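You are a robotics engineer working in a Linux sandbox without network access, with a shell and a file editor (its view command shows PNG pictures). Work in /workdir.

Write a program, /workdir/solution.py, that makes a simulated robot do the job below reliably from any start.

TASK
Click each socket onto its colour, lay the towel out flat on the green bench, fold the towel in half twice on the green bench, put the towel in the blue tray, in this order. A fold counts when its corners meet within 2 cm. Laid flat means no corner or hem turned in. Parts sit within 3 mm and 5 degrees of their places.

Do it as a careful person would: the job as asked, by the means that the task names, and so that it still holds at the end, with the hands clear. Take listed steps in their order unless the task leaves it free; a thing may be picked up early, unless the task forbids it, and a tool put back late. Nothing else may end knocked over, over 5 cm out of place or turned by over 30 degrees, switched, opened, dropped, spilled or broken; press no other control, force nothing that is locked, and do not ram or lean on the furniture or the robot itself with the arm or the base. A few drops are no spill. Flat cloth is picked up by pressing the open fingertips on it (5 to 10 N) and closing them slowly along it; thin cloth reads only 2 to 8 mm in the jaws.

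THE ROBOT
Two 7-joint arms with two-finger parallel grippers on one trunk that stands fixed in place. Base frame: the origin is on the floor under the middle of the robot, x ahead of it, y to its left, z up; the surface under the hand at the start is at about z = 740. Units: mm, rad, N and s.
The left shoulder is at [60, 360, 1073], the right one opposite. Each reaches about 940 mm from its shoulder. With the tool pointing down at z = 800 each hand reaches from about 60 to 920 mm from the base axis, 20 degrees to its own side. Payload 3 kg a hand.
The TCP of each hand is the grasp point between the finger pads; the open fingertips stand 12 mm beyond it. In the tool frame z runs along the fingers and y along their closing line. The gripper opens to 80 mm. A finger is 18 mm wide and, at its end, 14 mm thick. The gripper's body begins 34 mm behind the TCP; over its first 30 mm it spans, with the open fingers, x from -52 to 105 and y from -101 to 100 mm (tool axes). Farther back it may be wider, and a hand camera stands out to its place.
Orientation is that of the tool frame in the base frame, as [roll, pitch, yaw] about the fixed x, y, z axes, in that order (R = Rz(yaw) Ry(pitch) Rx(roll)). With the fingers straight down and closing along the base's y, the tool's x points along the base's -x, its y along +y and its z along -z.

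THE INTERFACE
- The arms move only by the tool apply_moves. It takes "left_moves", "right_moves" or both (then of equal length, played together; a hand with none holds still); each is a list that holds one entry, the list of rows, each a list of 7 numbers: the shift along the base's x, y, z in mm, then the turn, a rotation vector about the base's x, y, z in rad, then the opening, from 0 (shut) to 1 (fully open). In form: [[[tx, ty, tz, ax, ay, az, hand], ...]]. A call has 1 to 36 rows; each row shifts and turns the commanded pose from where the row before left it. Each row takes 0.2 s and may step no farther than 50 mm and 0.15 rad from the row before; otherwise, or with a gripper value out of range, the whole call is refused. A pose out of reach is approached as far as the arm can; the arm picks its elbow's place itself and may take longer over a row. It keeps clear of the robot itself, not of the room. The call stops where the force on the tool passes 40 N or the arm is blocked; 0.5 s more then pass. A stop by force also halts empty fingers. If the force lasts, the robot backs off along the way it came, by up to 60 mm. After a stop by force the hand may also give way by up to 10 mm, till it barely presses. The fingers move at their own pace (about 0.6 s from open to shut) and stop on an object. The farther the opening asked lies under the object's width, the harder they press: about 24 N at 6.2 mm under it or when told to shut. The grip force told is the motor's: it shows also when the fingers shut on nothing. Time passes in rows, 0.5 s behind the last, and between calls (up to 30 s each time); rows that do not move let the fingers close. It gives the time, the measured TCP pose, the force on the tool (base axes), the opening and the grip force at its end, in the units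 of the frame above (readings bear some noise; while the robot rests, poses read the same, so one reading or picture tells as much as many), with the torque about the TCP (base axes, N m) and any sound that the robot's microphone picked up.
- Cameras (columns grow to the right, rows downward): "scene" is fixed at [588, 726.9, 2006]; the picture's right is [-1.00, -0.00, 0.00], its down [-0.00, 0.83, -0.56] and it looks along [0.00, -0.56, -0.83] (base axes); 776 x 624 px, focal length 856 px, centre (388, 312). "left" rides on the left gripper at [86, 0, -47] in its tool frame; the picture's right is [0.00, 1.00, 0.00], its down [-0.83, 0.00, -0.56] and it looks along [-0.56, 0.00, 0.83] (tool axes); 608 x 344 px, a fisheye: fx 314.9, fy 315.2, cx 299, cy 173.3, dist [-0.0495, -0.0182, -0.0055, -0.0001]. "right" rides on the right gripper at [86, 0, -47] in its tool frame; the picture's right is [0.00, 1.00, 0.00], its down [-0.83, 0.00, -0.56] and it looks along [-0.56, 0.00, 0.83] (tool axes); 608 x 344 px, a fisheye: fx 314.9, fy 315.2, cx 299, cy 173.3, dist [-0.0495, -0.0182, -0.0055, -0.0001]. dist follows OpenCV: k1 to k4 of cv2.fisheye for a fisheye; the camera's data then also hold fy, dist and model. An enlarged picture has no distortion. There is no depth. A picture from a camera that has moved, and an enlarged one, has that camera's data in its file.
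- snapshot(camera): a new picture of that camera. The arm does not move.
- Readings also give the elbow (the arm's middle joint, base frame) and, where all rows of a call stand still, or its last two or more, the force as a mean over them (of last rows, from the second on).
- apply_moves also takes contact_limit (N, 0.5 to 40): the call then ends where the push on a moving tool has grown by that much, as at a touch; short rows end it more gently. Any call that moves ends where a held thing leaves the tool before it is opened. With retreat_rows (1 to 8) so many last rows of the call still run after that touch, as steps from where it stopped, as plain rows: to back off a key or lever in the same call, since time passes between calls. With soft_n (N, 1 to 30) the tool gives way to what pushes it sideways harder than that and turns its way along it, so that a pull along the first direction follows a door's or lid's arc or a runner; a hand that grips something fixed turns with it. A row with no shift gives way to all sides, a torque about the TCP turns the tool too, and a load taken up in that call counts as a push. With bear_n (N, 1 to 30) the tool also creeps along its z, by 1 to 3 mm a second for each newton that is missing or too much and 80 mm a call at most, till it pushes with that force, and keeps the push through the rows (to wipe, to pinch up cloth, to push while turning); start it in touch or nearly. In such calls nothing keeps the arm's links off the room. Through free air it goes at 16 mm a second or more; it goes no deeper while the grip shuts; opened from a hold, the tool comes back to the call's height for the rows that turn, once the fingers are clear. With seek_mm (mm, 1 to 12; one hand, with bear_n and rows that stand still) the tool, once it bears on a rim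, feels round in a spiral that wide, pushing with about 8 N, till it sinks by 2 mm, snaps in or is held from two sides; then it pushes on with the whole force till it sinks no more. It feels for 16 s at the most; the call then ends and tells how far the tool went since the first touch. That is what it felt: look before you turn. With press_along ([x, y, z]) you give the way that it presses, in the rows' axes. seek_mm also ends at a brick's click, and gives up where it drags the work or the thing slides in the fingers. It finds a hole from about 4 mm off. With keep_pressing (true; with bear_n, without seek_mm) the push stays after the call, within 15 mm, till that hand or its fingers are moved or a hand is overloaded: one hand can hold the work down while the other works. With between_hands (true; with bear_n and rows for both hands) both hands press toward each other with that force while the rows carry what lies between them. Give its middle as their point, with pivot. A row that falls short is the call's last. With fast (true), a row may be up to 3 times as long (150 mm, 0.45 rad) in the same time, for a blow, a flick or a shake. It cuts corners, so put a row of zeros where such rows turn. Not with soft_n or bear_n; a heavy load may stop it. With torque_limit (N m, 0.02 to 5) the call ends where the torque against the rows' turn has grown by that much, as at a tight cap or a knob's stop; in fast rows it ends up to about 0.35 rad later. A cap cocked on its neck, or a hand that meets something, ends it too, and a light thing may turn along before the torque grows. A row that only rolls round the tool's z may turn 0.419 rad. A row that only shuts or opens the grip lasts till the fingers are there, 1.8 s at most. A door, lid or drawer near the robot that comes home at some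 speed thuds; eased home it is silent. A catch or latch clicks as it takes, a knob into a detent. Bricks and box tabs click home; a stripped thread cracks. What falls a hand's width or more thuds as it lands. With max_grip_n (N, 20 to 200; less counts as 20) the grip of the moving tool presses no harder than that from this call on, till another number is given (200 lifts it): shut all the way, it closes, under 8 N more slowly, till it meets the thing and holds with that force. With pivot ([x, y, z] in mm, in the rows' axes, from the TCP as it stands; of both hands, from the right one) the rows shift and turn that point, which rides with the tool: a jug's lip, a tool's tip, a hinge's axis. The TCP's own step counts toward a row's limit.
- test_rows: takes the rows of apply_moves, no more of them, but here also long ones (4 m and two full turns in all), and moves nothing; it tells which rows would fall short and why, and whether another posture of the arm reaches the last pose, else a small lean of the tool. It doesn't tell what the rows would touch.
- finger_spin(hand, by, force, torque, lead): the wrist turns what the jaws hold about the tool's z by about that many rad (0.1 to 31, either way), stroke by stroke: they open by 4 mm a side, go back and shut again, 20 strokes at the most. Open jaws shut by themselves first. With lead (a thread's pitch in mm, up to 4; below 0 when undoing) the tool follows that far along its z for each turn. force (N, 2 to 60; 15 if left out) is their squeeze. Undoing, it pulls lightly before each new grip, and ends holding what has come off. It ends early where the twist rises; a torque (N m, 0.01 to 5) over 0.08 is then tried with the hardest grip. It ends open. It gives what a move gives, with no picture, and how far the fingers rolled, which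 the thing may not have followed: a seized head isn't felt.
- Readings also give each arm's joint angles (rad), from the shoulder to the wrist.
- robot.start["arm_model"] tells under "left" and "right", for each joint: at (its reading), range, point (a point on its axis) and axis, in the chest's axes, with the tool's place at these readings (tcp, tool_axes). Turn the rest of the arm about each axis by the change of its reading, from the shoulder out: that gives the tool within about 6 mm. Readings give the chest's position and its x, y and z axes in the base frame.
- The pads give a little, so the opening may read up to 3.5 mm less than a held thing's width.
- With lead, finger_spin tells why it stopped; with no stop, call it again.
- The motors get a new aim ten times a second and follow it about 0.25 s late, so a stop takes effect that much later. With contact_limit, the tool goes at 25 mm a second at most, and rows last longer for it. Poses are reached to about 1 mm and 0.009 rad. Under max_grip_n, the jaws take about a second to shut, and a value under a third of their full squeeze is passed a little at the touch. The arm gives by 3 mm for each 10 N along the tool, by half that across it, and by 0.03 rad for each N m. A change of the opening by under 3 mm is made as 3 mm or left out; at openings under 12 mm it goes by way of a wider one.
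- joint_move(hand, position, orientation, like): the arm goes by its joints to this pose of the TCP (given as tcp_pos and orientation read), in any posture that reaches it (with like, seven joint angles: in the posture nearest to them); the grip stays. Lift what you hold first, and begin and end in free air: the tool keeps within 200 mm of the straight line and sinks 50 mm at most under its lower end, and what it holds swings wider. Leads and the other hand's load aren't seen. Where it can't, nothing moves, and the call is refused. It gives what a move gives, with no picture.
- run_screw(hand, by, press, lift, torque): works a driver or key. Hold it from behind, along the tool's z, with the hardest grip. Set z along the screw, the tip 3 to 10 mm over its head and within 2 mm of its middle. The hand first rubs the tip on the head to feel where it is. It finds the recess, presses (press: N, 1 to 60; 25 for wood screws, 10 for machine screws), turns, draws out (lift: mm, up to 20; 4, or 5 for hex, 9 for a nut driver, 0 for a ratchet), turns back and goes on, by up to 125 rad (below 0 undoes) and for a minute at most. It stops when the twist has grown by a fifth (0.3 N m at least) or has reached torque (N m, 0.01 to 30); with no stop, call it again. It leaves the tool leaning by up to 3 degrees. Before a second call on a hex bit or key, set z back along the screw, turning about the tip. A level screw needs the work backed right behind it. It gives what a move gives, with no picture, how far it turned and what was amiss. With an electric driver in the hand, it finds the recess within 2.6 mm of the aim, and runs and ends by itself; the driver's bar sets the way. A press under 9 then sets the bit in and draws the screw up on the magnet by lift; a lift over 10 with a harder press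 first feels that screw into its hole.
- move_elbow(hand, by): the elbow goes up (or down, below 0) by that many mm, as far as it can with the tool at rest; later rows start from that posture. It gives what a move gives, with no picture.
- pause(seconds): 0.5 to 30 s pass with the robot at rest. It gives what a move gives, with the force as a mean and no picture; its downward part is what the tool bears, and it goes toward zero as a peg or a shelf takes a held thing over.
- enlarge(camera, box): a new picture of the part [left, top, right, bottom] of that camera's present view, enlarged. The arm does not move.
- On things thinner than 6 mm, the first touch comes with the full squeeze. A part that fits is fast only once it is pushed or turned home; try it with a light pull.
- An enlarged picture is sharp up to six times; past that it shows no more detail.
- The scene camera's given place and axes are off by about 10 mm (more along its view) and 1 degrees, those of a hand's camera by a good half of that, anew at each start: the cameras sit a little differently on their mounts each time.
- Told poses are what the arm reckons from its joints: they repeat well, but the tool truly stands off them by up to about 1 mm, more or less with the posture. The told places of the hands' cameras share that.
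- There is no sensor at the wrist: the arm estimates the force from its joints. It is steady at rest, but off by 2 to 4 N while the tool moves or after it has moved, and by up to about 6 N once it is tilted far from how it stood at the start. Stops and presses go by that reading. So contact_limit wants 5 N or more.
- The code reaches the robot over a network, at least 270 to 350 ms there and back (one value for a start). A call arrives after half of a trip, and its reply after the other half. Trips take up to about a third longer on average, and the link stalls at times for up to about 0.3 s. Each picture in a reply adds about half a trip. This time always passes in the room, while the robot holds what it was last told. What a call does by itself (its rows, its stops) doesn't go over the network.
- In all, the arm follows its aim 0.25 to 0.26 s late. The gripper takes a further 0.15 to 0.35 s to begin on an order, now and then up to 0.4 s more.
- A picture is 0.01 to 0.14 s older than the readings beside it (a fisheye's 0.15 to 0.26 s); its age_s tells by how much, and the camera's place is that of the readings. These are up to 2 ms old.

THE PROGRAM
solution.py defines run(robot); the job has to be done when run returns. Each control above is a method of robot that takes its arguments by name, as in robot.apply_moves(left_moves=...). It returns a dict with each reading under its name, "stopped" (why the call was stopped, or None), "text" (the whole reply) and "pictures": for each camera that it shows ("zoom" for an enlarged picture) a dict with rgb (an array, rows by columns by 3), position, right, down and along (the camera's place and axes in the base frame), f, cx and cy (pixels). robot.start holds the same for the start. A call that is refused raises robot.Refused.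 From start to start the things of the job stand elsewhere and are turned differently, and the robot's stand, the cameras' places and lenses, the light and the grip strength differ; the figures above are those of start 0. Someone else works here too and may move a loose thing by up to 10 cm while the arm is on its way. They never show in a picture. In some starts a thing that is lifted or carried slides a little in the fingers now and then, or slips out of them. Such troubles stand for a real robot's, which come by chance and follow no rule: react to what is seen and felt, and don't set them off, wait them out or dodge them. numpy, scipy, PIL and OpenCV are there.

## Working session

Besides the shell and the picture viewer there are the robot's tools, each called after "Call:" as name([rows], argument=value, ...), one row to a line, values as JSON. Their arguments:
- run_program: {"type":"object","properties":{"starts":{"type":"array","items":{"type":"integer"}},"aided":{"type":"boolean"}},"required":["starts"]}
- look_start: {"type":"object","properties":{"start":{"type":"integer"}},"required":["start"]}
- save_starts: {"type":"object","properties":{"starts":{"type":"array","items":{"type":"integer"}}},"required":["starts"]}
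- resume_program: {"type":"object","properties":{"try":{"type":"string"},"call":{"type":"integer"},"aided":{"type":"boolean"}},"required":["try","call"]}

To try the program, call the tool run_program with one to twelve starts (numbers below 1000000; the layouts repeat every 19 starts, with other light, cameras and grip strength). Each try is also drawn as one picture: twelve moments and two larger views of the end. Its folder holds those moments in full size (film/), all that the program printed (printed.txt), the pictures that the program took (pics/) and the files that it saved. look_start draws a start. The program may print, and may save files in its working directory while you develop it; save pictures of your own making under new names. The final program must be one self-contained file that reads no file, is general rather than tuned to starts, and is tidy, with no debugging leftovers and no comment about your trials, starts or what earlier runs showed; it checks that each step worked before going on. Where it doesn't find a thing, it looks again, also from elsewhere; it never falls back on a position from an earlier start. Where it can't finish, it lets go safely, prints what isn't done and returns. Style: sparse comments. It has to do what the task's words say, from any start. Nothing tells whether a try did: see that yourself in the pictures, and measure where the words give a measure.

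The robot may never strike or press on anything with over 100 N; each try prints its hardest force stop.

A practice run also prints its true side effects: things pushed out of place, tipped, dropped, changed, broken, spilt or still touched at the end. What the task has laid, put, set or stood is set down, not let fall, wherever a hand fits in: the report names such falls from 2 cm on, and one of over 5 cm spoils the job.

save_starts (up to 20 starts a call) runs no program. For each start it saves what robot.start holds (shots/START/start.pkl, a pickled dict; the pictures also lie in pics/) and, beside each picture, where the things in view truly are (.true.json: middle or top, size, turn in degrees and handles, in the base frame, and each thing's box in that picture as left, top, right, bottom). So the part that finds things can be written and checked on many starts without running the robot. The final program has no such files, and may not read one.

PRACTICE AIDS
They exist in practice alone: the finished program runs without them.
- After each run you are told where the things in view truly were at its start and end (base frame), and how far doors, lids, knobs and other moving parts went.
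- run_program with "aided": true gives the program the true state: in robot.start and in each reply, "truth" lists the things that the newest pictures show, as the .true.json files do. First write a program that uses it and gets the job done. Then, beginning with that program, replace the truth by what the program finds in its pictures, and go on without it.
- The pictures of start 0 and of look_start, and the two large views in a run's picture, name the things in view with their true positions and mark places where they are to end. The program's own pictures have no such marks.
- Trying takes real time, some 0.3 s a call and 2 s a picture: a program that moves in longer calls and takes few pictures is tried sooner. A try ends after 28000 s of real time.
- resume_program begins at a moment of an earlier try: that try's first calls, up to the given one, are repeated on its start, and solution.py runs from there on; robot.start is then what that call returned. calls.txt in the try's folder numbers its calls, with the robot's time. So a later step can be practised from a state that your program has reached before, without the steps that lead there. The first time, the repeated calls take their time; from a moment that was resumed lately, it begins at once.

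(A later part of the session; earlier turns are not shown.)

```bash
cd /workdir; cat src/60_socket_job.py
```

```text
# ---------------------------------------------------------------- clicking the sockets on

GRIP_HEIGHT = 22.0
CARRY = PAD_LEVEL + LENGTH + 40
PRESS = 27.0
FEW_STANCES = ((0, 0.1, 330), (0, 0, 160), (-0.9, -0.2, 240), (-1.7, 0.3, 180), (-1.4, 0.1, 350))
MANY_STANCES = ((0, 0, 360), (0.7, 0.5, 260), (0.8, 0, 135), (0, 0, 135), (-0.8, 0, 135), (-1.6, 0, 135),
                (-2.3, 0, 135), (-1.57, 0.55, 260), (-1.2, 0, 360))


class SocketJob:
    def __init__(self, arms):
        self.arms = arms
        self.hand = self.main_hand = self.rail = self.board = None
        self.loose, self.seated, self.perched = {}, set(), set()

    def run(self):
        self.calibrate()
        tries = np.zeros(8)
        for _ in range(20):
            try:
                self.survey()
                if len(self.seated) == 8:
                    return
                for colour in sorted(self.perched):
                    self.press_home(colour)
                while any(tries[c] < 7 for c in self.loose):
                    colour = min(self.loose, key=lambda c: (tries[c] + 2 * (not self.loose[c].stands), -self.rail.seat(c)[0]))
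                    tries[colour] += 1
                    self.handle(self.loose[colour])
                if tries.max() == 7:
                    break
            except Trouble as trouble:
                note("TROUBLE", trouble)
                self.let_go()
        self.survey()
        if len(self.seated) < 8:
            raise Trouble("sockets not clicked on: " + ", ".join(COLOURS[c] for c in range(8) if c not in self.seated))

    # -- looking

    def find_rail(self):
        arms = self.arms
        for ahead, aside in ((0, 0), (220, 0), (100, 200), (100, -150)):
            arms.move({h: [(at(arms.tcp(h), max(arms.tcp(h)[2], BENCH + 150)),),
                           (at((430 + ahead, (280 + aside) * SIDE[h]), BENCH + 360), tool(0, 0.35), 80)] for h in HANDS})
            views = [arms.look(h, at(arms.tcp(h) + [90, 0, 0], BENCH), 300) for h in HANDS]
            self.rail, pads = spot_rail(views, Grid([200, -750], [1100, 750], 3.0), np.radians(np.arange(0, 360, 2.0)))
            note("spotted", self.rail.p, pads)
            if pads > 3.8:
                self.hand = self.main_hand = self.main_hand or ("left" if self.rail.p[1] > -100 else "right")
                self.find_board(views)
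                return
        raise Trouble("the socket rail was not found")

    def find_board(self, views):
        grid = Grid(self.rail.p - 420, self.rail.p + 420, 3.0)
        evidence = seen = 0
        for view in views:
            rgb, free = view.flatten(grid, BOARD)
            hue, sat, val = hue_sat_val(rgb)
            wood = ramp(np.abs(hue - 38), 16, 10) * ramp(sat, 0.28, 0.36)
            evidence += (np.maximum(ramp(sat, 0.24, 0.17), wood) * ramp(val, 0.2, 0.3) - bench_likeness(rgb)) * free
            seen += free
        evidence = evidence / np.maximum(seen, 1) * ~grid.paint(self.rail.outline(3))
        self.board, score = grid.find_rectangle(evidence, np.array([170.0, 90.0]), np.radians(np.arange(-45, 46, 1.5)))
        note("board", self.board.middle, self.board.angle * 57.3, score)

    def views_of(self, hand, point, stances, breadth=0.6, offsets=((0, 0, 0),)):
        """Pictures of a place from several (yaw, pitch, distance) stances."""
        views = []
        for yaw, pitch, distance in stances:
            p, axes = self.arms.viewpoint(hand, point, yaw * SIDE[hand], pitch, distance)
            here = self.arms.tcp(hand)
            self.arms.move({hand: [(at(here, max(here[2], CARRY)),), (at(p, max(p[2], CARRY)), axes), (p,)]})
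            views += [self.arms.look(hand, point + offset, breadth * distance) for offset in offsets]
        return views

    def calibrate(self):
        """Works out how the hand cameras truly sit, from pictures of the rail; it has to lie still meanwhile."""
        arms = self.arms
        for _ in range(3):
            arms.mounts.update({hand: np.zeros(6) for hand in HANDS})
            self.find_rail()
            views = []
            for hand in sorted(HANDS, key=lambda h: h == self.hand):
                arms.park(other_hand(hand))
                views += self.views_of(hand, self.rail.p, MANY_STANCES if hand == self.hand else FEW_STANCES)
            self.rail, agree = fit_rail(views, self.rail, [30, 30, 10, 0.3, 0.3, 0.3], (4, 4, 2, 1, 1), arms.mounts)
            if self.rail.up[2] > 0.9997 and abs(self.rail.p[2] - PAD_LEVEL) < 5:
                self.rail.p[2] = PAD_LEVEL
                self.rail, agree = fit_rail(views, self.rail, [30, 30, 0.02, 0.3, 0.3, 0.3], (2, 1, 1), arms.mounts)
            worst = min(rail_match([view], [self.rail])[0] for view in views)
            note("rail", self.rail.p, self.rail.up * 57.3, agree, *[arms.mounts[h] * [1, 1, 1, 57, 57, 57] for h in HANDS], worst)
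            if agree > 1500 and worst > 0.35:
                return
        if agree < 1000:
            raise Trouble("the cameras could not be checked against the rail")

    def on_stud(self, colour, height=0.0):
        return Socket(colour, self.rail.seat(colour) + height * self.rail.up, self.rail.up)

    def track_rail(self, views, afresh=False, held=None):
        """Fits the rail to pictures, leaving out what the sockets hide; tells whether it is plainly there.

        Afresh, it may lie anywhere near and at another tilt; otherwise it has only slid a little.
        """
        rail = self.rail
        if afresh:
            grid = Grid(rail.p - 320, rail.p + 320, 2.0)
            seen, _ = spot_rail(views, grid, heading(rail.axes[:, 0]) + np.radians(np.arange(-60, 61)))
            rails = [rail, match_rail(views, rail, 6, False), match_rail(views, seen, 15, True)]
            rail = rails[(rail_match(views, rails) + [0.06, 0.04, 0]).argmax()]
        saved = [view.free.copy() for view in views]
        for view in views:
            for socket in [Socket(c, rail.seat(c), rail.up) for c in self.seated | self.perched] + ([held] if held else []):
                view.hide(socket.hull(1.5))
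        if afresh:
            rail, agree = fit_rail(views, rail, [9, 9, 3, 0.2, 0.2, 0.1], (3, 3, 2, 1))
            if rail.up[2] > 0.9997 and abs(rail.p[2] - PAD_LEVEL) < 3:
                level = Rail(at(rail.p, PAD_LEVEL), rot([0, 0, heading(rail.axes[:, 0])]))
                rail, agree = fit_rail(views, level, [9, 9, 0.02, 1e-4, 1e-4, 0.1], (2, 1))
        else:
            rail, agree = fit_rail(views, match_rail(views, rail, 8, False), [5, 5, 0.02, 1e-4, 1e-4, 0.01], (3, 1.5, 1))
        match = rail_match(views, [rail])[0]
        for view, free in zip(views, saved):
            view.free = free
        note("track", rail.p - self.rail.p, rail.up * 57.3, agree, match)
        if agree > 14 * len(views) and match > 0.55:
            self.rail = rail
            return True
        return False

    def survey(self):
        """Finds the rail, the board and every socket afresh."""
        self.use(self.main_hand)
        for turn in (0, 0.3, -0.3):
            middle = at((2 * self.board.middle + self.rail.p[:2]) / 3 + [0, 30 * SIDE[self.hand]], BOARD)
            stances = [(yaw + turn, 0.05, 350) for yaw in (0, -0.8, -1.57)]
            views = self.views_of(self.hand, middle, stances, 0.47, ((-105, 0, 0), (105, 0, 0)))
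            if self.track_rail(views, afresh=True):
                break
            self.find_rail()
            self.arms.park(other_hand(self.hand))
        else:
            raise Trouble("the socket rail was lost")
        self.arms.straighten(self.hand)
        self.find_board(views)
        self.loose, self.seated, self.perched = {}, set(), set()
        for colour in range(8):
            self.judge(views, colour)
        self.find_loose(views, Grid(middle - 330, middle + 330, 1.5))
        for offset in ((0, 250), (250, 100), (0, -300), (250, -200), (250, 350), (-150, 0)):
            if len(self.loose) + len(self.seated | self.perched) < 8:
                centre = middle + [offset[0], offset[1] * SIDE[self.hand], 0]
                views = self.views_of(self.hand, centre, ((0, 0, 350), (-0.9, 0, 350)), 0.47, ((-105, 0, 0), (105, 0, 0)))
                self.find_loose(views, Grid(centre - 280, centre + 280, 1.5))

    def judge(self, views, colour):
        """Notes whether a socket is clicked on its stud, only perched on it, or not there."""
        middles = np.array([self.on_stud(colour, h).middle for h in np.arange(-4, 13, 0.5)])
        socket = best_socket(views, colour, middles, self.rail.up[None], 0.5)
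        height = (socket.foot - self.rail.seat(colour)) @ self.rail.up
        note("judge", COLOURS[colour], height, socket.score)
        self.seated.discard(colour)
        self.perched.discard(colour)
        if socket.score > LIKELY:
            (self.seated if height < 2.2 else self.perched).add(colour)

    def find_loose(self, views, grid):
        for view in views:
            view.hide(self.rail.hull())
            for colour in self.seated | self.perched:
                view.hide(self.on_stud(colour).hull(1))
            view.fields.clear()
        allowed = ~grid.paint(self.rail.outline(3))
        for colour in range(8):
            if colour not in self.seated | self.perched | set(self.loose):
                socket = find_socket(views, grid, colour, allowed)
                note("found", COLOURS[colour], socket.foot, socket.axis, socket.score)
                if socket.score > LIKELY + 0.08 * (not socket.stands):
                    self.loose[colour] = socket
            if colour in self.loose:
                allowed &= np.linalg.norm(grid.xy - self.loose[colour].middle[:2], axis=2) > 20

    # -- planning

    def obstacles(self, without):
        board = Grid(self.board.middle - 200, self.board.middle + 200, 5.0).points(BOARD).reshape(-1, 3)
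        rail = self.rail.place([[x, y, 0 if y else STUD_HEIGHT] for x in np.linspace(-1, 1, 67) * RAIL[0]
                                for y in (-RAIL[1], -12, 0, 12, RAIL[1])])
        sockets = [s for s in self.loose.values() if s.colour != without] + [self.on_stud(c) for c in self.seated | self.perched]
        rims = [np.linspace(s.hull()[::2], s.hull()[1::2], 5).reshape(-1, 3) for s in sockets]
        return np.concatenate([board[self.board.outside(board) < 0] - 2.5 * UP, rail] + rims)

    def grasps(self, socket, others):
        """Poses in which to take a socket, the most direct first: (position, axes, way that the socket is to point)."""
        options = []
        if abs(socket.axis[2]) > 0.7:
            for yaw in np.arange(-np.pi, np.pi, 0.15):
                for pitch in (0, 0.3, -0.3, 0.55, -0.55) if socket.stands else (-0.6,):
                    for higher in (0, 4):
                        p = socket.middle + (GRIP_HEIGHT - LENGTH / 2 + higher) * UP
                        cost = 0.6 * abs(wrap(yaw + 0.3 * SIDE[self.hand])) + 0.3 * higher + 8 * abs(pitch) + 2 * (pitch != 0)
                        options.append((cost, p, tool(yaw, pitch), UP if socket.stands else at(-way(yaw), 0)))
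        else:
            for turn, pitch, along in ((np.pi, -0.6, 20), (0, 0.87, 27), (np.pi, -0.45, 22), (0, 0.75, 27)):
                for higher in (0, 2):
                    p = socket.foot + along * socket.axis + (max(17.0 - socket.radius, 0) + higher) * UP
                    options.append((len(options), p, tool(heading(socket.axis) + turn, pitch), UP))
        rated = []
        for cost, p, axes, goal in options:
            room = clearance(p, axes, 2 * socket.radius + 10, others[np.linalg.norm(others - p, axis=1) < 150])
            if room > 0 and wrist_angle(self.hand, p, lean_and_yaw(self.hand, p, axes)[3])[1] < 2.95:
                rated.append((cost + 2 * max(5 - room, 0), p, axes, goal))
        return [option[1:] for option in sorted(rated, key=lambda option: option[0])]

    def use(self, hand):
        if hand != self.hand:
            self.arms.park(self.hand)
            self.hand = hand

    def choose_grasp(self, socket):
        """The best grasp in reach; the other hand steps in where the main one has none."""
        for hand in (self.main_hand, other_hand(self.main_hand)):
            self.use(hand)
            tested = []
            for p, axes, goal in self.grasps(socket, self.obstacles(socket.colour)):
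                if len(tested) < 30 and all(norm(rotvec(axes @ other.T)) > 0.1 + 0.15 * socket.stands for other in tested):
                    tested.append(axes)
                    if self.arms.reaches(hand, *self.approach(p, axes), (p,), (p - at(12 * way(bearing(hand, p)), 0),)):
                        return p, axes, goal
        raise Trouble(f"no way to take the {COLOURS[socket.colour]} socket")

    def approach(self, p, axes, opening=None):
        hover = p - 45 * axes[:, 2]
        high = max(hover[2], CARRY + 10)
        here = self.arms.tcp(self.hand)
        return (at(here, max(here[2], high)),), (at(hover, high), axes, opening), (hover,)

    # -- handling

    def handle(self, socket):
        p, axes, goal = self.choose_grasp(socket)
        arms, hand = self.arms, self.hand
        note("##", COLOURS[socket.colour], p, lean_and_yaw(hand, p, axes))
        opening = 2 * socket.radius + 10
        arms.go(hand, *self.approach(p, axes, opening + 20))
        view = arms.look(hand, socket.middle, 45)
        seen = refine_socket([view], socket, 5)
        note("close", seen.middle - socket.middle, seen.axis, seen.score)
        if seen.score < LIKELY:
            raise Trouble("the socket is not where it was")
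        axes = rot(turn_between(socket.axis, seen.axis)) @ axes
        p = p + seen.middle - socket.middle
        arms.go(hand, (p - 28 * axes[:, 2], axes, opening + 4), step=20)
        if arms.move({hand: [(p - 20 * axes[:, 2], None, opening), (p,)]}, step=5, contact_limit=9):
            raise Trouble("the fingers met something")
        arms.grip([hand], [0] * 3)
        if abs(arms.width(hand) - 2 * socket.radius + 0.5) > 3:
            raise Trouble("the socket is not in the fingers")
        del self.loose[socket.colour]
        p, axes = arms.pose(hand)
        held = Socket(socket.colour, (seen.foot - p) @ axes * [1, 0, 1], seen.axis @ axes)
        arms.go(hand, (p + 12 * UP,), (at(p, CARRY + 10),), step=30)
        if held.axis[2] < -0.97 and hand == self.main_hand:
            self.click_on(held)
        else:
            self.set_down(held, goal)

    def in_hand(self, held):
        """Looks how the held socket (given in the tool's frame) now sits in the fingers."""
        p, axes = self.arms.pose(self.hand)
        view = self.arms.look(self.hand, p + axes @ held.middle, 32)
        best = Socket(held.colour, p + axes @ held.foot, axes @ held.axis)
        for slide, turn, sharpness in ((1.5, 0.1, 0.7), (0.5, 0.035, 0.3)):
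            steps = np.array([best.axis * along + np.cross(best.axis, axes[:, 1]) * aside
                              for along in range(-6, 7) for aside in (-1, 0, 1)]) * slide
            turns = np.array([rot(axes[:, 1] * k * turn) @ best.axis for k in range(-4, 5)])
            best = best_socket([view], held.colour, best.middle + steps, turns, sharpness)
        seen = Socket(held.colour, (best.foot - p) @ axes, best.axis @ axes, best.score)
        note("in hand", held.foot, seen.foot, seen.axis, seen.score)
        shifted = norm(seen.foot - held.foot) > 2.5 or norm(seen.axis - held.axis) > 0.09
        return seen if shifted and seen.score > LIKELY else held

    def pose_for(self, held, foot, axis, yaw):
        """The tool pose that puts the held socket's foot at a place, with its axis along the given one."""
        axes = rot(turn_between(UP, axis)) @ tool(yaw) @ rot(turn_between(held.axis, -UP))
        return foot - axes @ held.foot, axes

    def click_on(self, held):
        arms, hand, colour = self.arms, self.hand, held.colour

        def above(height):
            return self.pose_for(held, self.on_stud(colour, height).foot, self.rail.up, self.rail_yaw())

        def offset():
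            return (arms.tcp(hand) - above(0)[0]) @ self.rail.axes

        def find_stud():
            p, axes = arms.pose(hand)
            view = arms.look(hand, self.rail.seat(colour) - 15 * at(way(self.rail_yaw()), 0), 75)
            return self.track_rail([view], held=Socket(colour, p + axes @ held.foot, axes @ held.axis))

        for attempt in range(5):
            if norm(offset()[:2]) > 10:
                arms.go(hand, (at(above(50)[0], max(above(50)[0][2], CARRY + 10)), above(0)[1]), above(26))
            else:
                arms.go(hand, above(32), above(26), step=15)
            held = self.in_hand(held)
            if held.axis[2] > -0.96 or held.foot[2] < 16:
                break
            if not find_stud():
                self.refind_rail()
                continue
            for height in (6, 4.5, 3, 2):
                arms.move({hand: above(STUD_HEIGHT + height)}, step=10)
                if norm(offset()[:2]) < 0.45:
                    break
            arms.move({hand: above(-1)}, step=2, contact_limit=7)
            snapped = self.snapped()
            note("touch at", offset())
            for seek in ({}, {"seek_mm": 4.0}, {})[attempt > 0:]:
                if not snapped:
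                    arms.grip([hand], [0] * (2 if seek else 4), bear_n=PRESS if seek or offset()[2] < 8.7 else 14,
                              press_along=[float(x) for x in -self.rail.up], **seek)
                    snapped = self.snapped()
                    note("pressed to", offset(), seek, snapped)
            if offset()[2] < -2:
                arms.move({hand: (arms.tcp(hand) - offset()[2] * self.rail.up,)}, step=3)
            if not snapped:
                find_stud()
                held = self.in_hand(held)
                note("pressed at", offset())
            if snapped or norm(offset()[:2]) < 2.5 and offset()[2] < 6.5:
                self.release(held, arms.tcp(hand) + 45 * self.rail.up)
                self.check_seat(colour)
                if colour in self.perched:
                    self.press_home(colour)
                if colour not in self.seated:
                    raise Trouble("the socket is not on its stud")
                return
        arms.rise(hand, CARRY + 10)
        self.set_down(held, UP)

    def rail_yaw(self):
        return wrap(2 * heading(self.rail.axes[:, 0])) / 2

    def snapped(self):
        return any(sound in str(self.arms.now.get("heard")) for sound in ("snap", "click"))

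    def refind_rail(self):
        views = self.views_of(self.hand, self.rail.p, ((-1.57, 0.2, 340), (-0.7, 0, 340), (0, 0, 340)), 0.7)
        if self.track_rail(views, afresh=True):
            self.find_board(views)

    def release(self, held, clear):
        opening = 2 * held.radius + 12
        self.arms.grip([self.hand], [opening])
        self.arms.move({self.hand: (clear, None, opening)}, step=15)

    def check_seat(self, colour):
        self.arms.grip([self.hand], [60])
        view = self.arms.look(self.hand, self.on_stud(colour).middle, 70)
        self.seated.add(colour)
        self.track_rail([view])
        self.judge([view], colour)

    def press_home(self, colour):
        """Pushes a perched socket down with the shut fingertips."""
        arms, hand, up = self.arms, self.hand, self.rail.up
        axes = rot(turn_between(UP, up)) @ tool(self.rail_yaw())
        top = self.rail.seat(colour) + (LENGTH + 12.5) * up
        arms.go(hand, *self.approach(top + 15 * up, axes, 4), (top + 15 * up,))
        arms.move({hand: (top - 2 * up,)}, step=2, contact_limit=6)
        arms.grip([hand], [4] * 8, bear_n=30)
        arms.go(hand, (top + 12 * up,), (top + 25 * up,), step=4)
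        self.check_seat(colour)

    def free_places(self, held, goal):
        """Poses in which the held socket can be set down with room round it, the handiest first."""
        others = self.obstacles(held.colour)
        tall = others[others[:, 2] > BOARD]
        side = SIDE[self.main_hand]
        best = self.rail.p[:2] + [0, 110 * side]
        spots = Grid(self.board.middle - 200, self.board.middle + 200, 20.0).xy.reshape(-1, 2)
        spots = spots[(self.board.outside(spots) < -28) & (np.linalg.norm(spots - [60, 360 * side], axis=1) > 340)]
        room = np.array([np.linalg.norm(tall[:, :2] - xy, axis=1).min() for xy in spots])
        spots = spots[np.argsort(np.linalg.norm(spots - best, axis=1) + 10 * np.maximum(55 - room, 0))]
        for yaw in np.array([-0.8, -1.57, 0, -2.3, 0.8, 1.57] if held.axis[0] < 0 else [0, -1.57, 1.57, -0.8, 0.8]) * SIDE[self.hand]:
            axis = UP if goal[2] > 0.5 else at(-way(yaw), 0)
            places = (Socket(held.colour, at(xy, BOARD + held.radius * (goal[2] < 0.5)), axis) for xy in spots)
            clear = (place for place in places if np.linalg.norm(tall - place.middle, axis=1).min() > held.radius + 16
                     and clearance(*self.pose_for(held, place.foot, axis, yaw), 2 * held.radius + 14, tall) > 6)
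            yield from ((place, yaw) for place in islice(clear, 0, 12, 4))

    def set_down(self, held, goal):
        arms, hand = self.arms, self.hand
        for place, yaw in self.free_places(held, goal):
            p, axes = self.pose_for(held, place.foot, place.axis, yaw)
            if arms.reaches(hand, (at(p, CARRY + 25), axes), (p,), (p - 45 * axes[:, 2],)):
                break
        else:
            raise Trouble("no room to set a socket down")
        arms.go(hand, (at(arms.tcp(hand), CARRY + 25),), (at(p, CARRY + 25), axes))
        arms.go(hand, (p + 25 * UP, axes), (p + 12 * UP,), step=20)
        arms.move({hand: (p - 14 * UP,)}, step=2, contact_limit=5)
        note("set down", arms.tcp(hand) - p)
        self.release(held, arms.tcp(hand) - 40 * axes[:, 2] + 10 * UP)
        arms.grip([hand], [80])
        self.use(self.main_hand)
        views = self.views_of(self.hand, place.middle, ((0, 0, 210), (-1.2, 0, 210)), 0.3)
        socket = socket_near(views, held.colour, place.middle)
        note("stands", socket.foot, socket.axis, socket.score)
        if socket.score < LIKELY:
            raise Trouble("the socket did not stay where it was set")
        self.loose[held.colour] = socket

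    def let_go(self):
        """Gets the hand empty and clear after a mishap."""
        arms, hand = self.arms, self.hand
        p, axes = arms.pose(hand)
        if arms.opening[hand] < 1 and arms.width(hand) > 8:
            arms.move({hand: (at(p, max(p[2] - 20, BENCH + 60)),)}, step=10, contact_limit=6)
            arms.move({hand: (at(p, BENCH + 12),)}, step=3, contact_limit=6)
        arms.grip([hand], [min(max(arms.opening[hand], arms.width(hand) + 10), 80)])
        arms.move({hand: (arms.tcp(hand) - 35 * axes[:, 2],)}, step=15)
        arms.rise(hand, CARRY + 30)
        arms.grip([hand], [80])
```

```bash
cd /workdir; cat src/80_towel_job.py
```

```text
# ---------------------------------------------------------------- spreading and folding the towel

TOUCH = BENCH + 14
HOVER = BENCH + 75
HANG = BENCH + 385
FOLD_HANG = BENCH + 205
HELD, HELD_DOUBLE = 0.8, 3.3
PINCH, INSET = 42, 15
ROUNDS = 30
FIRST_LAY, SECOND_LAY = way(np.radians(235)), way(np.radians(-50))


def arc_course(centre, lay):
    """Points and headings along which a hanging fold is laid down round a centre."""
    start = centre - 121 * lay
    return [(at(start, FOLD_HANG), heading(lay))] + [
        (at(start + 196 * lay * np.sin(t) ** 1.18, TOUCH + 13 + 157 * max(np.cos(t), 0) ** 1.18), heading(lay))
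        for t in np.linspace(0, np.pi / 2, 11)]


def edge_course(start, lay):
    """The same for a fold that is first drawn in over the bench's edge, which keeps its ends from turning under."""
    low, turn = BENCH + 140, heading(lay)
    bend = [start + [115, 0] + 126 * np.array([np.sin(abs(a)), np.sign(a) * (1 - np.cos(a))]) for a in np.linspace(0, turn, 6)]
    return ([(at(start, FOLD_HANG), 0), (at(start, low), 0)]
            + [(at(xy, low - 15 * t), t * turn) for xy, t in zip(bend, np.linspace(0, 1, 6))]
            + [(at(bend[-1] + 150 * lay, TOUCH + 13), turn)])


def lay_path(end, ahead, height=HANG):
    """The way along which the hanging towel is drawn down, so that its hem trails and it has no slack."""
    knee = at(end - 315 * ahead, height - 50)
    return [at(end - 425 * ahead, height), *np.linspace(knee, at(end, TOUCH + 13), 6)]


def ease(station):
    return {hand: eased(hand, *pose) for hand, pose in station.items()}


class TowelJob:
    """A station is a dict of (position, axes) for the hands at work."""

    def __init__(self, arms, rail, board):
        self.arms, self.tray = arms, Tray(arms)
        self.left_out = [rail.outline(10), board.outline(10)]
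        self.left_limit = np.r_[rail.outline(), board.outline()][:, 1].min()
        sockets = [Socket(c, rail.seat(c), rail.up).hull(2) for c in range(8)]
        self.fixtures = np.concatenate(sockets + [np.linspace(rail.hull()[:4], rail.hull()[4:], 40).reshape(-1, 3),
                                                  board.rim(BOARD)])
        self.near_edge = 315.0
        self.tried = []
        self.chance = np.random.default_rng(0)

    @property
    def middle(self):
        return np.array([max(self.near_edge + 212, 540), self.left_limit - 262])

    def run(self):
        self.make_room()
        for attempts_left in range(4, -1, -1):
            try:
                self.put_in_tray(self.fold_again(self.fold_once(self.lay_flat(afresh=attempts_left < 4))))
                return
            except Trouble as trouble:
                note("TROUBLE", trouble)
                self.let_go()
                if not attempts_left:
                    raise

    # -- looking

    def make_room(self):
        """Measures the bench, and slides the tray aside and square to it."""
        views = self.views_round(self.middle, 480)
        grid = Grid([100, self.left_limit - 480], [700, self.left_limit - 30], 2.0)
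        maps = [view.flatten(grid, BENCH) for view in views]
        top = np.all([(np.maximum(bench_likeness(rgb), cloth_evidence(rgb)) > 0.4) | (free < 0.9) for rgb, free in maps], axis=0)
        self.near_edge = grid.xy[np.cumsum(top.mean(1) - 0.35).argmin(), 0, 0] + 2
        note("bench", self.near_edge, self.left_limit)
        self.clear_tray((520, self.left_limit - 520))

    def clear_tray(self, xy):
        self.arms.park("left")
        self.tray.find(xy)
        place = self.tray.place
        shift = np.array([self.middle[0] + 20, min(self.left_limit - 645, place.middle[1])]) - place.middle
        if abs(shift[0]) > 60 or shift[1] < -15 or abs(place.angle) > 0.15:
            self.tray.slide(shift, -place.angle)

    def views_round(self, middle, radius):
        arms, views = self.arms, []
        for far in HANDS:
            goals = {}
            for hand in HANDS:
                p, axes = arms.viewpoint(hand, at(middle, BENCH), -SIDE[hand] * (2.36 if hand == far else 0.9), 0, 500)
                goals[hand] = [(at(arms.tcp(hand), max(arms.tcp(hand)[2], BENCH + 120)),), (p, axes, 80)]
            arms.move(goals)
            views += [arms.look(hand, at(middle, BENCH), radius) for hand in HANDS]
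        for hand in HANDS:
            arms.straighten(hand)
        return views

    def survey(self):
        for shift, radius in (((0, 0), 350), ((0, -150), 520), ((60, 150), 520)):
            views = self.views_round(self.middle + shift, radius)
            if self.tray.has_strayed(views, Grid(self.middle - 240, self.middle + 240, 4.0)):
                note("STRAYED")
                self.clear_tray(self.tray.place.middle)
                views = self.views_round(self.middle + shift, radius)
            towel = Towel(views, self.middle + shift, self.left_out)
            note("STATE", towel.share, truth(self, towel), *([towel.lengths, towel.gaps, towel.astray, towel.curls] if towel.share > 0.05 else []))
            if towel.share > 0.1:
                return towel
        raise Trouble("the towel was not found")

    # -- planning

    def possible(self, *stations, opening=50):
        """Whether the arms can take these stations, clear of each other and of the things about."""
        obstacles = np.r_[self.fixtures, self.tray.place.rim(RIM)] + 8 * UP
        for station in stations:
            for hand, (p, axes) in station.items():
                if (not in_reach(hand, p, axes) or wrist_angle(hand, p, lean_and_yaw(hand, p, axes)[3])[1] > 2.6
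                        or p[2] < HOVER and min(clearance(p + 8 * UP, axes, o, obstacles) for o in (0, opening / 2, opening)) < 7):
                    return False
            if len(station) == 2 and arms_apart(station) < 25:
                return False
        return True

    def pressing(self, hand, xy, yaw, opening, pitch=0.0):
        """A pose with both fingertips on the cloth, leaning about their line if the arm needs it; or None."""
        poses = ((at(xy, TOUCH + 9 * abs(pitch + lean)), tool(yaw, pitch + lean)) for lean in (0, 0.12, -0.12, 0.25, -0.25))
        return next((pose for pose in poses if self.possible({hand: pose}, opening=opening)), None)

    def within_bounds(self, corners, overhang=0.0):
        rim = np.linspace(corners, np.roll(corners, 1, 0), 12).reshape(-1, 2)
        return (corners[:, 0].min() > self.near_edge + 5 - overhang and corners[:, 1].max() < self.left_limit - 8
                and self.tray.place.outside(rim).min() > 5)

    # -- handling cloth

    def follow(self, *stations, step=45.0, **options):
        return self.arms.move({hand: [station[hand] for station in stations] for hand in stations[0]}, step, **options)

    def holding(self):
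        return [hand for hand in HANDS if self.arms.opening[hand] < 1 and self.arms.width(hand) > HELD]

    def carry(self, *stations, step=25.0):
        for _ in range(3):
            stopped = self.follow(*map(ease, stations), step=step)
            if len(self.holding()) < len(stations[0]):
                raise Trouble("the towel slipped out of the fingers")
            misses = [max(norm(self.arms.tcp(hand) - p) for hand, (p, _) in station.items()) for station in stations]
            if stopped or misses[-1] < 25:
                break
            stations = stations[int(np.argmin(misses)):]
        if stopped or misses[-1] >= 25:
            raise Trouble("a hand did not get through with the towel")

    def hover(self, station, opening):
        """Brings the hands over a station, each from its own side; a hand that is not needed keeps away."""
        arms, goals = self.arms, {}
        for hand in HANDS:
            here, side = arms.tcp(hand), SIDE[hand]
            p, axes = station.get(hand, (at((400, 560 * side), 0), tool()))
            wide = at((p[0], side * max(side * p[1], side * self.middle[1] + 200)), BENCH + (150 if hand in station else 330))
            if len(station) == 1 and hand in station and norm(here[:2] - p[:2]) < 400 and here[2] < BENCH + 200:
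                wide = at((here + p) / 2, HOVER + 30)
            goals[hand] = [(at(here, max(here[2], HOVER + 30)),), (*eased(hand, wide, axes), opening),
                           eased(hand, at(p, HOVER) if hand in station else wide, axes)]
        arms.travel(goals)

    def touch(self, station, opening):
        self.arms.travel({hand: [(p + 12 * UP, axes, opening)] for hand, (p, axes) in station.items()}, step=25)
        self.arms.move({hand: (p + UP,) for hand, (p, _) in station.items()}, step=5, contact_limit=9)

    def withdraw(self, hands):
        arms = self.arms
        apart = 50 * unit(at(arms.tcp("left") - arms.tcp("right"), 0)) * (len(hands) == 2)
        high = {hand: at(arms.tcp(hand), max(arms.tcp(hand)[2], HOVER + 15)) for hand in hands}
        arms.move({hand: [eased(hand, q, arms.pose(hand)[1]) for q in (p, p + SIDE[hand] * apart + 20 * UP)]
                   for hand, p in high.items()}, step=30)

    def pinch(self, station, opening, tries=3, least=HELD):
        """Presses the open fingertips on the cloth and closes them; a hand that gets too little tries wider."""
        arms = self.arms
        for more in range(tries):
            wide = opening + 8 * more
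            if more:
                for hand in set(station) & set(self.holding()):
                    arms.grip([hand], np.arange(12, opening - 8, 8))
                arms.move({hand: [(at(p, TOUCH + 20),), (None, None, wide), ()] for hand, (p, _) in station.items()})
            self.touch(station, wide)
            arms.grip(station, [wide, *np.arange(wide, 0, -8), 0, 0, 0], bear_n=7 + more)
            self.tighten(station)
            note("pinched", [arms.width(hand) for hand in station])
            station = {hand: pose for hand, pose in station.items() if arms.width(hand) <= least}
            if not station:
                return
        raise Trouble("the fingers missed the towel")

    def tighten(self, hands):
        """Fingers that close slowly on cloth may stop before they press; those are shut anew."""
        for openings, limit in (([0] * 4, 60), ([13, 0, 0], 200)):
            slack = [hand for hand in hands if self.arms.now[hand + "_grip_force"] < 12]
            if slack:
                self.arms.grip(slack, openings, max_grip_n=limit)

    def release(self, hands, ahead, stroke=False):
        """Opens the fingers and takes them up, out of the pleat's way; or first strokes a hem that lies back on top."""
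        self.arms.grip(hands, [30])
        poses = {hand: self.arms.pose(hand) for hand in hands}
        shifts = [at(40 * ahead, -6)] if stroke else [at(12 * ahead, 12), at(25 * ahead, 45)]
        self.follow(*(ease({hand: (p + shift, axes) for hand, (p, axes) in poses.items()}) for shift in shifts), step=12)
        self.withdraw(hands)

    def let_go(self):
        """Gets the hands empty and clear after a mishap, laying down what they hold."""
        arms, hands = self.arms, self.holding()
        if len(hands) == 1 and arms.tcp(hands[0])[2] > HOVER:
            try:
                return self.lay_by_one(hands[0])
            except Trouble:
                hands = self.holding()
        if hands:
            inward = max(self.middle[0] - min(arms.tcp(hand)[0] for hand in hands), 0)
            arms.move({hand: [(arms.tcp(hand) + [inward, 0, 30],), (at(arms.tcp(hand) + [inward, 0, 0], HOVER),)] for hand in hands})
            arms.move({hand: (at(arms.tcp(hand), TOUCH + 10),) for hand in hands}, step=5, contact_limit=9)
        arms.grip(HANDS, [40])
        self.withdraw(HANDS)

    # -- laying it flat

    def lay_flat(self, afresh=False):
        sweeps, shares, curl_allowed = 0, [0.0] * 2 * afresh, 12.0
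        for _ in range(ROUNDS):
            towel = self.survey()
            shares.append(towel.share)
            square = towel.is_oblong(0, TOWEL + 2, TOWEL + 2, 13, 70) and towel.astray.max() < 12 and not afresh
            square = square and self.within_bounds(towel.corners) and np.abs(towel.middle - self.middle).max() < 40
            flaps = np.flatnonzero(towel.gaps > (14 if sweeps else 11))
            afresh = False
            try:
                if square and not len(flaps):
                    # The far right corner ends at the bottom, where the other layers hold it down.
                    if (np.roll(towel.curls, -towel.facing([-1, 0])) - [0, 0, 7, 0]).max() < curl_allowed:
                        return towel
                    curl_allowed += 1.5
                if square and len(flaps) and sweeps < 2:
                    sweeps += 1
                    for k in flaps:
                        self.sweep(towel, k)
                elif towel.outline[:, 0].min() < self.near_edge + 12:
                    self.drag(towel, np.array([80.0, 0]))
                else:
                    tangled = len(shares) > 2 and max(shares[-3:]) < 0.6
                    sweeps, shares = 0, [] if tangled else shares
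                    self.spread(towel, tangled)
            except Trouble as trouble:
                note("TROUBLE", trouble)
                self.let_go()
        raise Trouble("the towel would not lie flat")

    def abreast(self, x, z, span, axes):
        return {hand: (np.array([x, self.middle[1] + SIDE[hand] * span / 2, z]), axes[hand]) for hand in HANDS}

    def hem_grasps(self, hand, tip, run):
        """Poses that scoop up the hem beside a tip, each with the way out; a pinch would crease a corner for good."""
        xy, out = tip.beside(run)
        poses = (self.pressing(hand, xy - INSET * out, heading(out) + turn, PINCH + 8) for turn in (np.pi / 2, -np.pi / 2))
        return [(*pose, out) for pose in poses if pose]

    def plan_spread(self, towel, tips, beside):
        """How to take two tips, one to a hand: the stations from the pinch till it hangs, and the way along x that its top faces away from."""
        line = tips["left"].xy - tips["right"].xy
        lay = 1 if (towel.middle - tips["right"].xy) @ across(line) > 0 else -1
        plans = []
        for grasps in product(*(self.hem_grasps(hand, tip, -lay * SIDE[hand] * beside) for hand, tip in tips.items())):
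            middle, half = (grasps[0][0] + grasps[1][0]) / 2, (grasps[0][0] - grasps[1][0]) / 2
            swing, shrink = wrap(np.pi / 2 - heading(half)), max(norm(half) - 12, 105) / norm(half) - 1
            stations, strains = [{} for _ in range(7)], []
            for hand, (p, axes, out) in zip(HANDS, grasps):
                yaw = lean_and_yaw(hand, p, axes)[3]
                turn = swing + np.clip(wrap(heading([lay, 0]) - heading(out) - swing), -1.2, 1.2)
                final, strain = wrist_angle(hand, self.middle + [0, 150 * SIDE[hand]], yaw + turn)
                strains.append(strain + abs(final - yaw - turn))
                for station, t in zip(stations, np.linspace(0, 1, 7)):
                    station[hand] = (at(middle + t * (at(self.middle, 0) - middle), TOUCH + (HANG - TOUCH) * np.sqrt(t))
                                     + SIDE[hand] * (1 + t * shrink) * rot(t * swing * UP) @ half, tool(yaw + t * turn))
                stations[0][hand] = (p, axes)
            if max(strains) < 2.4 and self.possible(stations[0], *map(ease, stations[1:]), opening=PINCH):
                plans.append((max(strains), stations))
        return plans and (min(plans, key=lambda plan: plan[0])[1], lay)

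    def spread(self, towel, tangled):
        """Takes the towel by what seem to be neighbouring corners, or else by one tip, and lays it down afresh."""
        tips = towel.tips()
        in_vain = [xy for share, xy in self.tried[-10:] if abs(share - towel.share) < 0.04]
        worth = {tip: np.sqrt(tip.crisp) + 0.15 * self.chance.random() - 0.35 * sum(norm(tip.xy - xy) < 50 for xy in in_vain)
                 for tip in tips}

        def merit(pair):
            line = pair[0].xy - pair[1].xy
            length = norm(line)
            return worth[pair[0]] + worth[pair[1]] + (length / 350 if length < TOWEL + 18 else 0) + 0.15 * line[1] / length

        pairs = [pair for pair in permutations(tips, 2) if norm(pair[0].xy - pair[1].xy) > 170 and (pair[0].xy - pair[1].xy)[1] > -90]
        pairs = sorted(pairs, key=merit, reverse=True)[:0 if tangled else 6]
        nearly_flat = towel.share > 0.85 and towel.is_oblong(0, TOWEL, TOWEL, 60, 60)
        if nearly_flat and (towel.share > 0.96 or len(in_vain) < 4):
            near = towel.facing([-1, 0])
            pairs.insert(0, (towel.corner_tip(near), towel.corner_tip(near + 1)))
        for pair in pairs:
            plan = self.plan_spread(towel, dict(zip(HANDS, pair)), 70 if nearly_flat else 42)
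            if plan:
                note("## spread", plan[1], [(t.xy, t.crisp, label(self, t)) for t in pair])
                self.tried += [(towel.share, tip.xy) for tip in pair]
                return self.lay_by_two(*plan)
        for tip in sorted(tips, key=worth.get, reverse=True):
            for hand, run in product(sorted(HANDS, key=lambda h: -SIDE[h] * tip.xy[1]), (42, -42)):
                for p, axes, _ in self.hem_grasps(hand, tip, run):
                    note("## by one", hand, tip.xy, tip.crisp, label(self, tip))
                    self.tried.append((towel.share, tip.xy))
                    self.hover({hand: (p, axes)}, PINCH)
                    self.pinch({hand: (p, axes)}, PINCH)
                    return self.lay_by_one(hand)
        self.drag(towel, self.middle - towel.middle)

    def lay_by_two(self, stations, lay):
        """Lifts the towel by two places, pulls it taut and draws it onto the bench.

        If it seems to hang by one hem, it is drawn in over the bench's edge, which keeps the other from turning under.
        """
        arms = self.arms
        self.hover(stations[0], PINCH)
        self.pinch(stations[0], PINCH, tries=2)
        self.carry({hand: (p + 30 * UP, axes) for hand, (p, axes) in stations[0].items()}, *stations[1:], step=40)
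        axes = {hand: pose[1] for hand, pose in stations[-1].items()}
        taut = self.follow(self.abreast(self.middle[0], HANG, 400, axes), step=4, contact_limit=5)
        span = norm(arms.tcp("left") - arms.tcp("right")) - (12 if taut else 0)
        note("taut", span, [arms.width(hand) for hand in HANDS])
        ahead = np.array([1.0 if span < 335 else lay, 0])
        if span < 335:
            start, end = self.near_edge - 32, self.middle[0] + 170
            path = [(start, HANG), *np.linspace((start, HANG - 100), (end, TOUCH + 13), 7)]
        else:
            path = [p[::2] for p in lay_path(self.middle + 165 * ahead, ahead)]
        self.carry(*(self.abreast(x, z, span, axes) for x, z in path))
        self.release(HANDS, ahead, stroke=ahead[0] != lay)

    def lay_by_one(self, hand):
        arms = self.arms
        arms.park(other_hand(hand))
        for ahead in map(way, SIDE[hand] * np.radians([127, 145, 165, 20])):
            down = [{hand: (p, tool())} for p in lay_path(self.middle + 235 * ahead, ahead, HANG + 70)]
            if self.possible(*map(ease, down)):
                break
        here, axes = arms.pose(hand)
        self.carry({hand: (at(here, max(here[2], BENCH + 300)), tool(lean_and_yaw(hand, here, axes)[3]))}, *down, step=35)
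        self.release([hand], ahead)

    def drag(self, towel, shift):
        """Presses on the towel, well forward on the line that its rear end is to follow, and slides it."""
        ahead = unit(shift)
        rear = towel.outline[towel.outline @ ahead < (towel.outline @ ahead).min() + 10].mean(0)
        spots = towel.grid.xy[cv2.erode(np.uint8(towel.mask), disc(14)) > 0][::97]
        for xy in spots[np.argsort(2 * np.abs((spots - rear) @ across(ahead)) - np.minimum((spots - rear) @ ahead, 300))]:
            for hand, turn in product(sorted(HANDS, key=lambda h: -SIDE[h] * xy[1]), (0, np.pi)):
                end = self.pressing(hand, xy + shift, heading(shift) + turn, 30)
                station = end and {hand: (at(xy, end[0][2]), end[1])}
                if end and self.possible(station, opening=30):
                    note("## drag", hand, xy, shift)
                    self.hover(station, 30)
                    self.touch(station, 30)
                    count = int(norm(shift) / 10) + 1
                    self.arms.play({hand: [[*share * shift, 0, 0, 0, 0, 30 / 80] for share in [0, 0] + [1 / count] * count]}, bear_n=5)
                    return self.withdraw([hand])
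        raise Trouble("the towel is out of reach")

    def sweep(self, towel, k):
        """Strokes a corner outward with one hand while the other holds the towel down."""
        arms, corner = self.arms, towel.corners[k]
        out = unit(towel.normals[k] + towel.normals[k - 1])
        for hand, turn, aside in product(sorted(HANDS, key=lambda h: -SIDE[h] * out[1]), (0, np.pi), (0, 1, 2)):
            other = other_hand(hand)
            start, end = (self.pressing(hand, corner - inside * out, heading(out) + turn, 10) for inside in (2 * towel.gaps[k] + 25, 8))
            spot = towel.middle - 40 * out + [0, 60 * aside * SIDE[other]]
            anchor = self.pressing(other, spot, 0, 10)
            if start and end and anchor and self.possible({hand: (start[0], end[1]), other: anchor}, {hand: end, other: anchor}, opening=10):
                break
        else:
            return
        note("## sweep", hand, corner, towel.gaps[k])
        station = {hand: (at(start[0], end[0][2]), end[1]), other: anchor}
        self.hover(station, 0)
        self.touch(station, 0)
        arms.grip([other], [0] * 3, bear_n=10, keep_pressing=True)
        arms.grip([hand], [0] * 2, bear_n=3)
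        z = arms.tcp(hand)[2] + 2
        arms.move({hand: [(at(arms.tcp(hand), z),), (at(end[0], z),)]}, step=6)
        arms.grip([hand], [0] * 6, bear_n=8)
        self.withdraw(HANDS)

    # -- folding

    def fold_stations(self, station, facing, course):
        """The stations that lift the cloth by its middle line, so that the halves hang together, and take it along a course.

        The half that looks toward facing comes to lie beneath, with the fold ahead.
        """
        if None in station.values():
            raise Trouble("the towel lies out of reach")
        middle = sum(p for p, _ in station.values())[:2] / 2
        course = [(p, wrap(angle - heading(facing))) for p, angle in course]
        swing = [(at(middle + t * (course[0][0][:2] - middle), FOLD_HANG), t * course[0][1]) for t in np.linspace(0, 1, 8)]
        stations = [{hand: (point + rot(turn * UP) @ at(p[:2] - middle + 2 * unit(p[:2] - middle), 0), rot(turn * UP) @ axes)
                     for hand, (p, axes) in station.items()} for point, turn in swing + course[1:]]
        if not self.possible(station, *map(ease, stations[::2] + stations[-1:])):
            raise Trouble("the towel lies where it cannot be folded")
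        return stations

    def reach_unmoved(self, towel, station, opening):
        """Brings the hands over a station; tells whether the towel still lies there as it did."""
        self.hover(station, opening)
        if all(towel.still_at(self.arms.look(hand, at(p, CLOTH), 60), p[:2]) for hand, (p, _) in station.items()):
            return True
        note("MOVED")
        self.withdraw(station)
        return False

    def on_hem(self, hand, towel, side, inside, lean=0.0):
        """A pose that pinches a pleat square to a side, at its middle."""
        out = towel.normals[side % 4]
        return self.pressing(hand, towel.on_side(side) - inside * out, heading(-out), 60, -lean)

    def fold_once(self, towel):
        for _ in range(3):
            near = towel.facing([-1, 0])
            station = {hand: self.on_hem(hand, towel, near - SIDE[hand], 11) for hand in HANDS}
            stations = self.fold_stations(station, towel.normals[near], arc_course(self.middle + [10, 0], FIRST_LAY))
            note("## fold 1")
            if self.reach_unmoved(towel, station, 52):
                self.pinch(station, 52)
                self.carry(*stations[:8])
                self.carry(*stations[8:], step=20)
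                self.release(HANDS, FIRST_LAY)
                strip = self.survey()
                if not strip.is_oblong(strip.facing(FIRST_LAY), TOWEL + 1, TOWEL / 2, 13, 13):
                    raise Trouble("the first fold is not neat")
                return strip
            towel = self.survey()
        raise Trouble("the towel does not lie still")

    def fold_again(self, strip):
        arms = self.arms
        for _ in range(3):
            spine = strip.facing(FIRST_LAY)
            station = {"left": self.on_hem("left", strip, spine + 2, 8, 0.25), "right": self.on_hem("right", strip, spine, 13, 0.06)}
            course = edge_course(np.array([self.near_edge - 45, self.middle[1] + 137]), SECOND_LAY)
            stations = self.fold_stations(station, strip.normals[(spine + 1) % 4], course)
            stroke = dict(station, left=self.on_hem("left", strip, spine + 2, 14) or station["left"])
            note("## fold 2")
            if self.reach_unmoved(strip, stroke, 52):
                # Stroking the upper hem back bares the lower one, so that the fingers get both.
                self.touch(stroke, 52)
                arms.play({"left": [[*c * strip.normals[spine], 0, 0, 0, 0, 52 / 80] for c in (0, 0, 3, 3, 3, 0)]}, bear_n=5)
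                arms.rise("left", TOUCH + 14)
                self.pinch(station, 52, least=HELD_DOUBLE)
                self.carry(*stations[:9])
                note("hangs", [arms.width(hand) for hand in HANDS], arms.look("scene", at(course[1][0], 800), 200).name, truth(self))
                self.carry(*stations[9:], step=20)
                self.release(HANDS, SECOND_LAY)
                packet = self.survey()
                if not packet.is_oblong(0, TOWEL / 2, TOWEL / 2, 15, 14):
                    raise Trouble("the second fold is not neat")
                return packet
            strip = self.survey()
        raise Trouble("the towel does not lie still")

    # -- into the tray

    def scoop(self, p, axes, out):
        """Takes hold of the fold: the inner finger stays put and pins the layers while the outer one sweeps them up to it."""
        arms = self.arms
        for opening in (40, 50):
            self.touch({"right": (p - (opening - 40) / 4 * at(out, 0), axes)}, opening)
            gaps = np.r_[[opening] * 3, np.arange(opening - 4, 8, -4), [0] * 4]
            creep = np.r_[0, 0, -np.diff(np.maximum(gaps, 6))[:-1]] / 2
            arms.play({"right": [[*-c * out, 0, 0, 0, 0, gap / 80] for c, gap in zip(creep, gaps)]}, bear_n=8)
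            self.tighten(["right"])
            note("spine", arms.width("right"))
            if arms.width("right") > HELD_DOUBLE:
                return
            arms.grip(["right"], [14])
            arms.rise("right", TOUCH + 30)
        raise Trouble("the fingers did not get all layers")

    def put_in_tray(self, packet):
        """Takes the folded towel by its fold and tows it over the rim, so that it stays flat."""
        arms, tray = self.arms, self.tray
        arms.park("left")
        tray.find(tray.place.middle)
        k = packet.facing(SECOND_LAY)
        out = packet.normals[k]
        station = {"right": (at(packet.on_side(k) - 15 * out, TOUCH), rot(at(0.04 * across(out), 0)) @ tool(heading(out) + np.pi / 2))}
        note("## tow")
        if not self.reach_unmoved(packet, station, 40):
            raise Trouble("the towel was moved")
        self.scoop(*station["right"], out)
        into = min(np.r_[tray.place.axes.T, -tray.place.axes.T], key=lambda axis: axis[1])
        p = arms.tcp("right")
        tail, stations = p[:2] - 100 * out, []
        for q in [p + 12 * UP] + [at(tray.place.middle + along * into, TOUCH + height)
                                  for along, height in ((-260, 25), (-170, 60), (-60, 60), (40, 40), (66, 14))]:
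            for r in np.linspace(p, q, int(norm(q - p) / 20) + 2)[1:]:
                tail = r[:2] + 100 * unit(tail - r[:2])
                stations.append({"right": (r, tool(heading(r[:2] - tail) + np.pi / 2))})
            p = q
        self.carry(*stations)
        arms.grip(["right"], [30])
        arms.rise("right", BENCH + 120)
        self.check_in_tray()

    def check_in_tray(self):
        middle = self.tray.place.middle
        packet = Towel([self.tray.overlook(middle, yaw, -0.2, 240) for yaw in (0.3, 2.4)], middle, z=CLOTH + 5)
        note("IN TRAY", packet.share, truth(self, packet), *([packet.lengths, packet.gaps, packet.astray, self.tray.place.outside(packet.outline).max()] if packet.share > 0.05 else []))
        if packet.share < 0.2 or self.tray.place.outside(packet.outline).max() > 0 or not packet.is_oblong(0, TOWEL / 2, TOWEL / 2, 20, 18):
            raise Trouble("the towel does not lie neatly in the tray")

    def return_tray(self):
        if self.tray.place:
            self.arms.park("left")
            self.tray.find(self.tray.place.middle)
            self.tray.slide(-self.tray.moved, -self.tray.turned)
```

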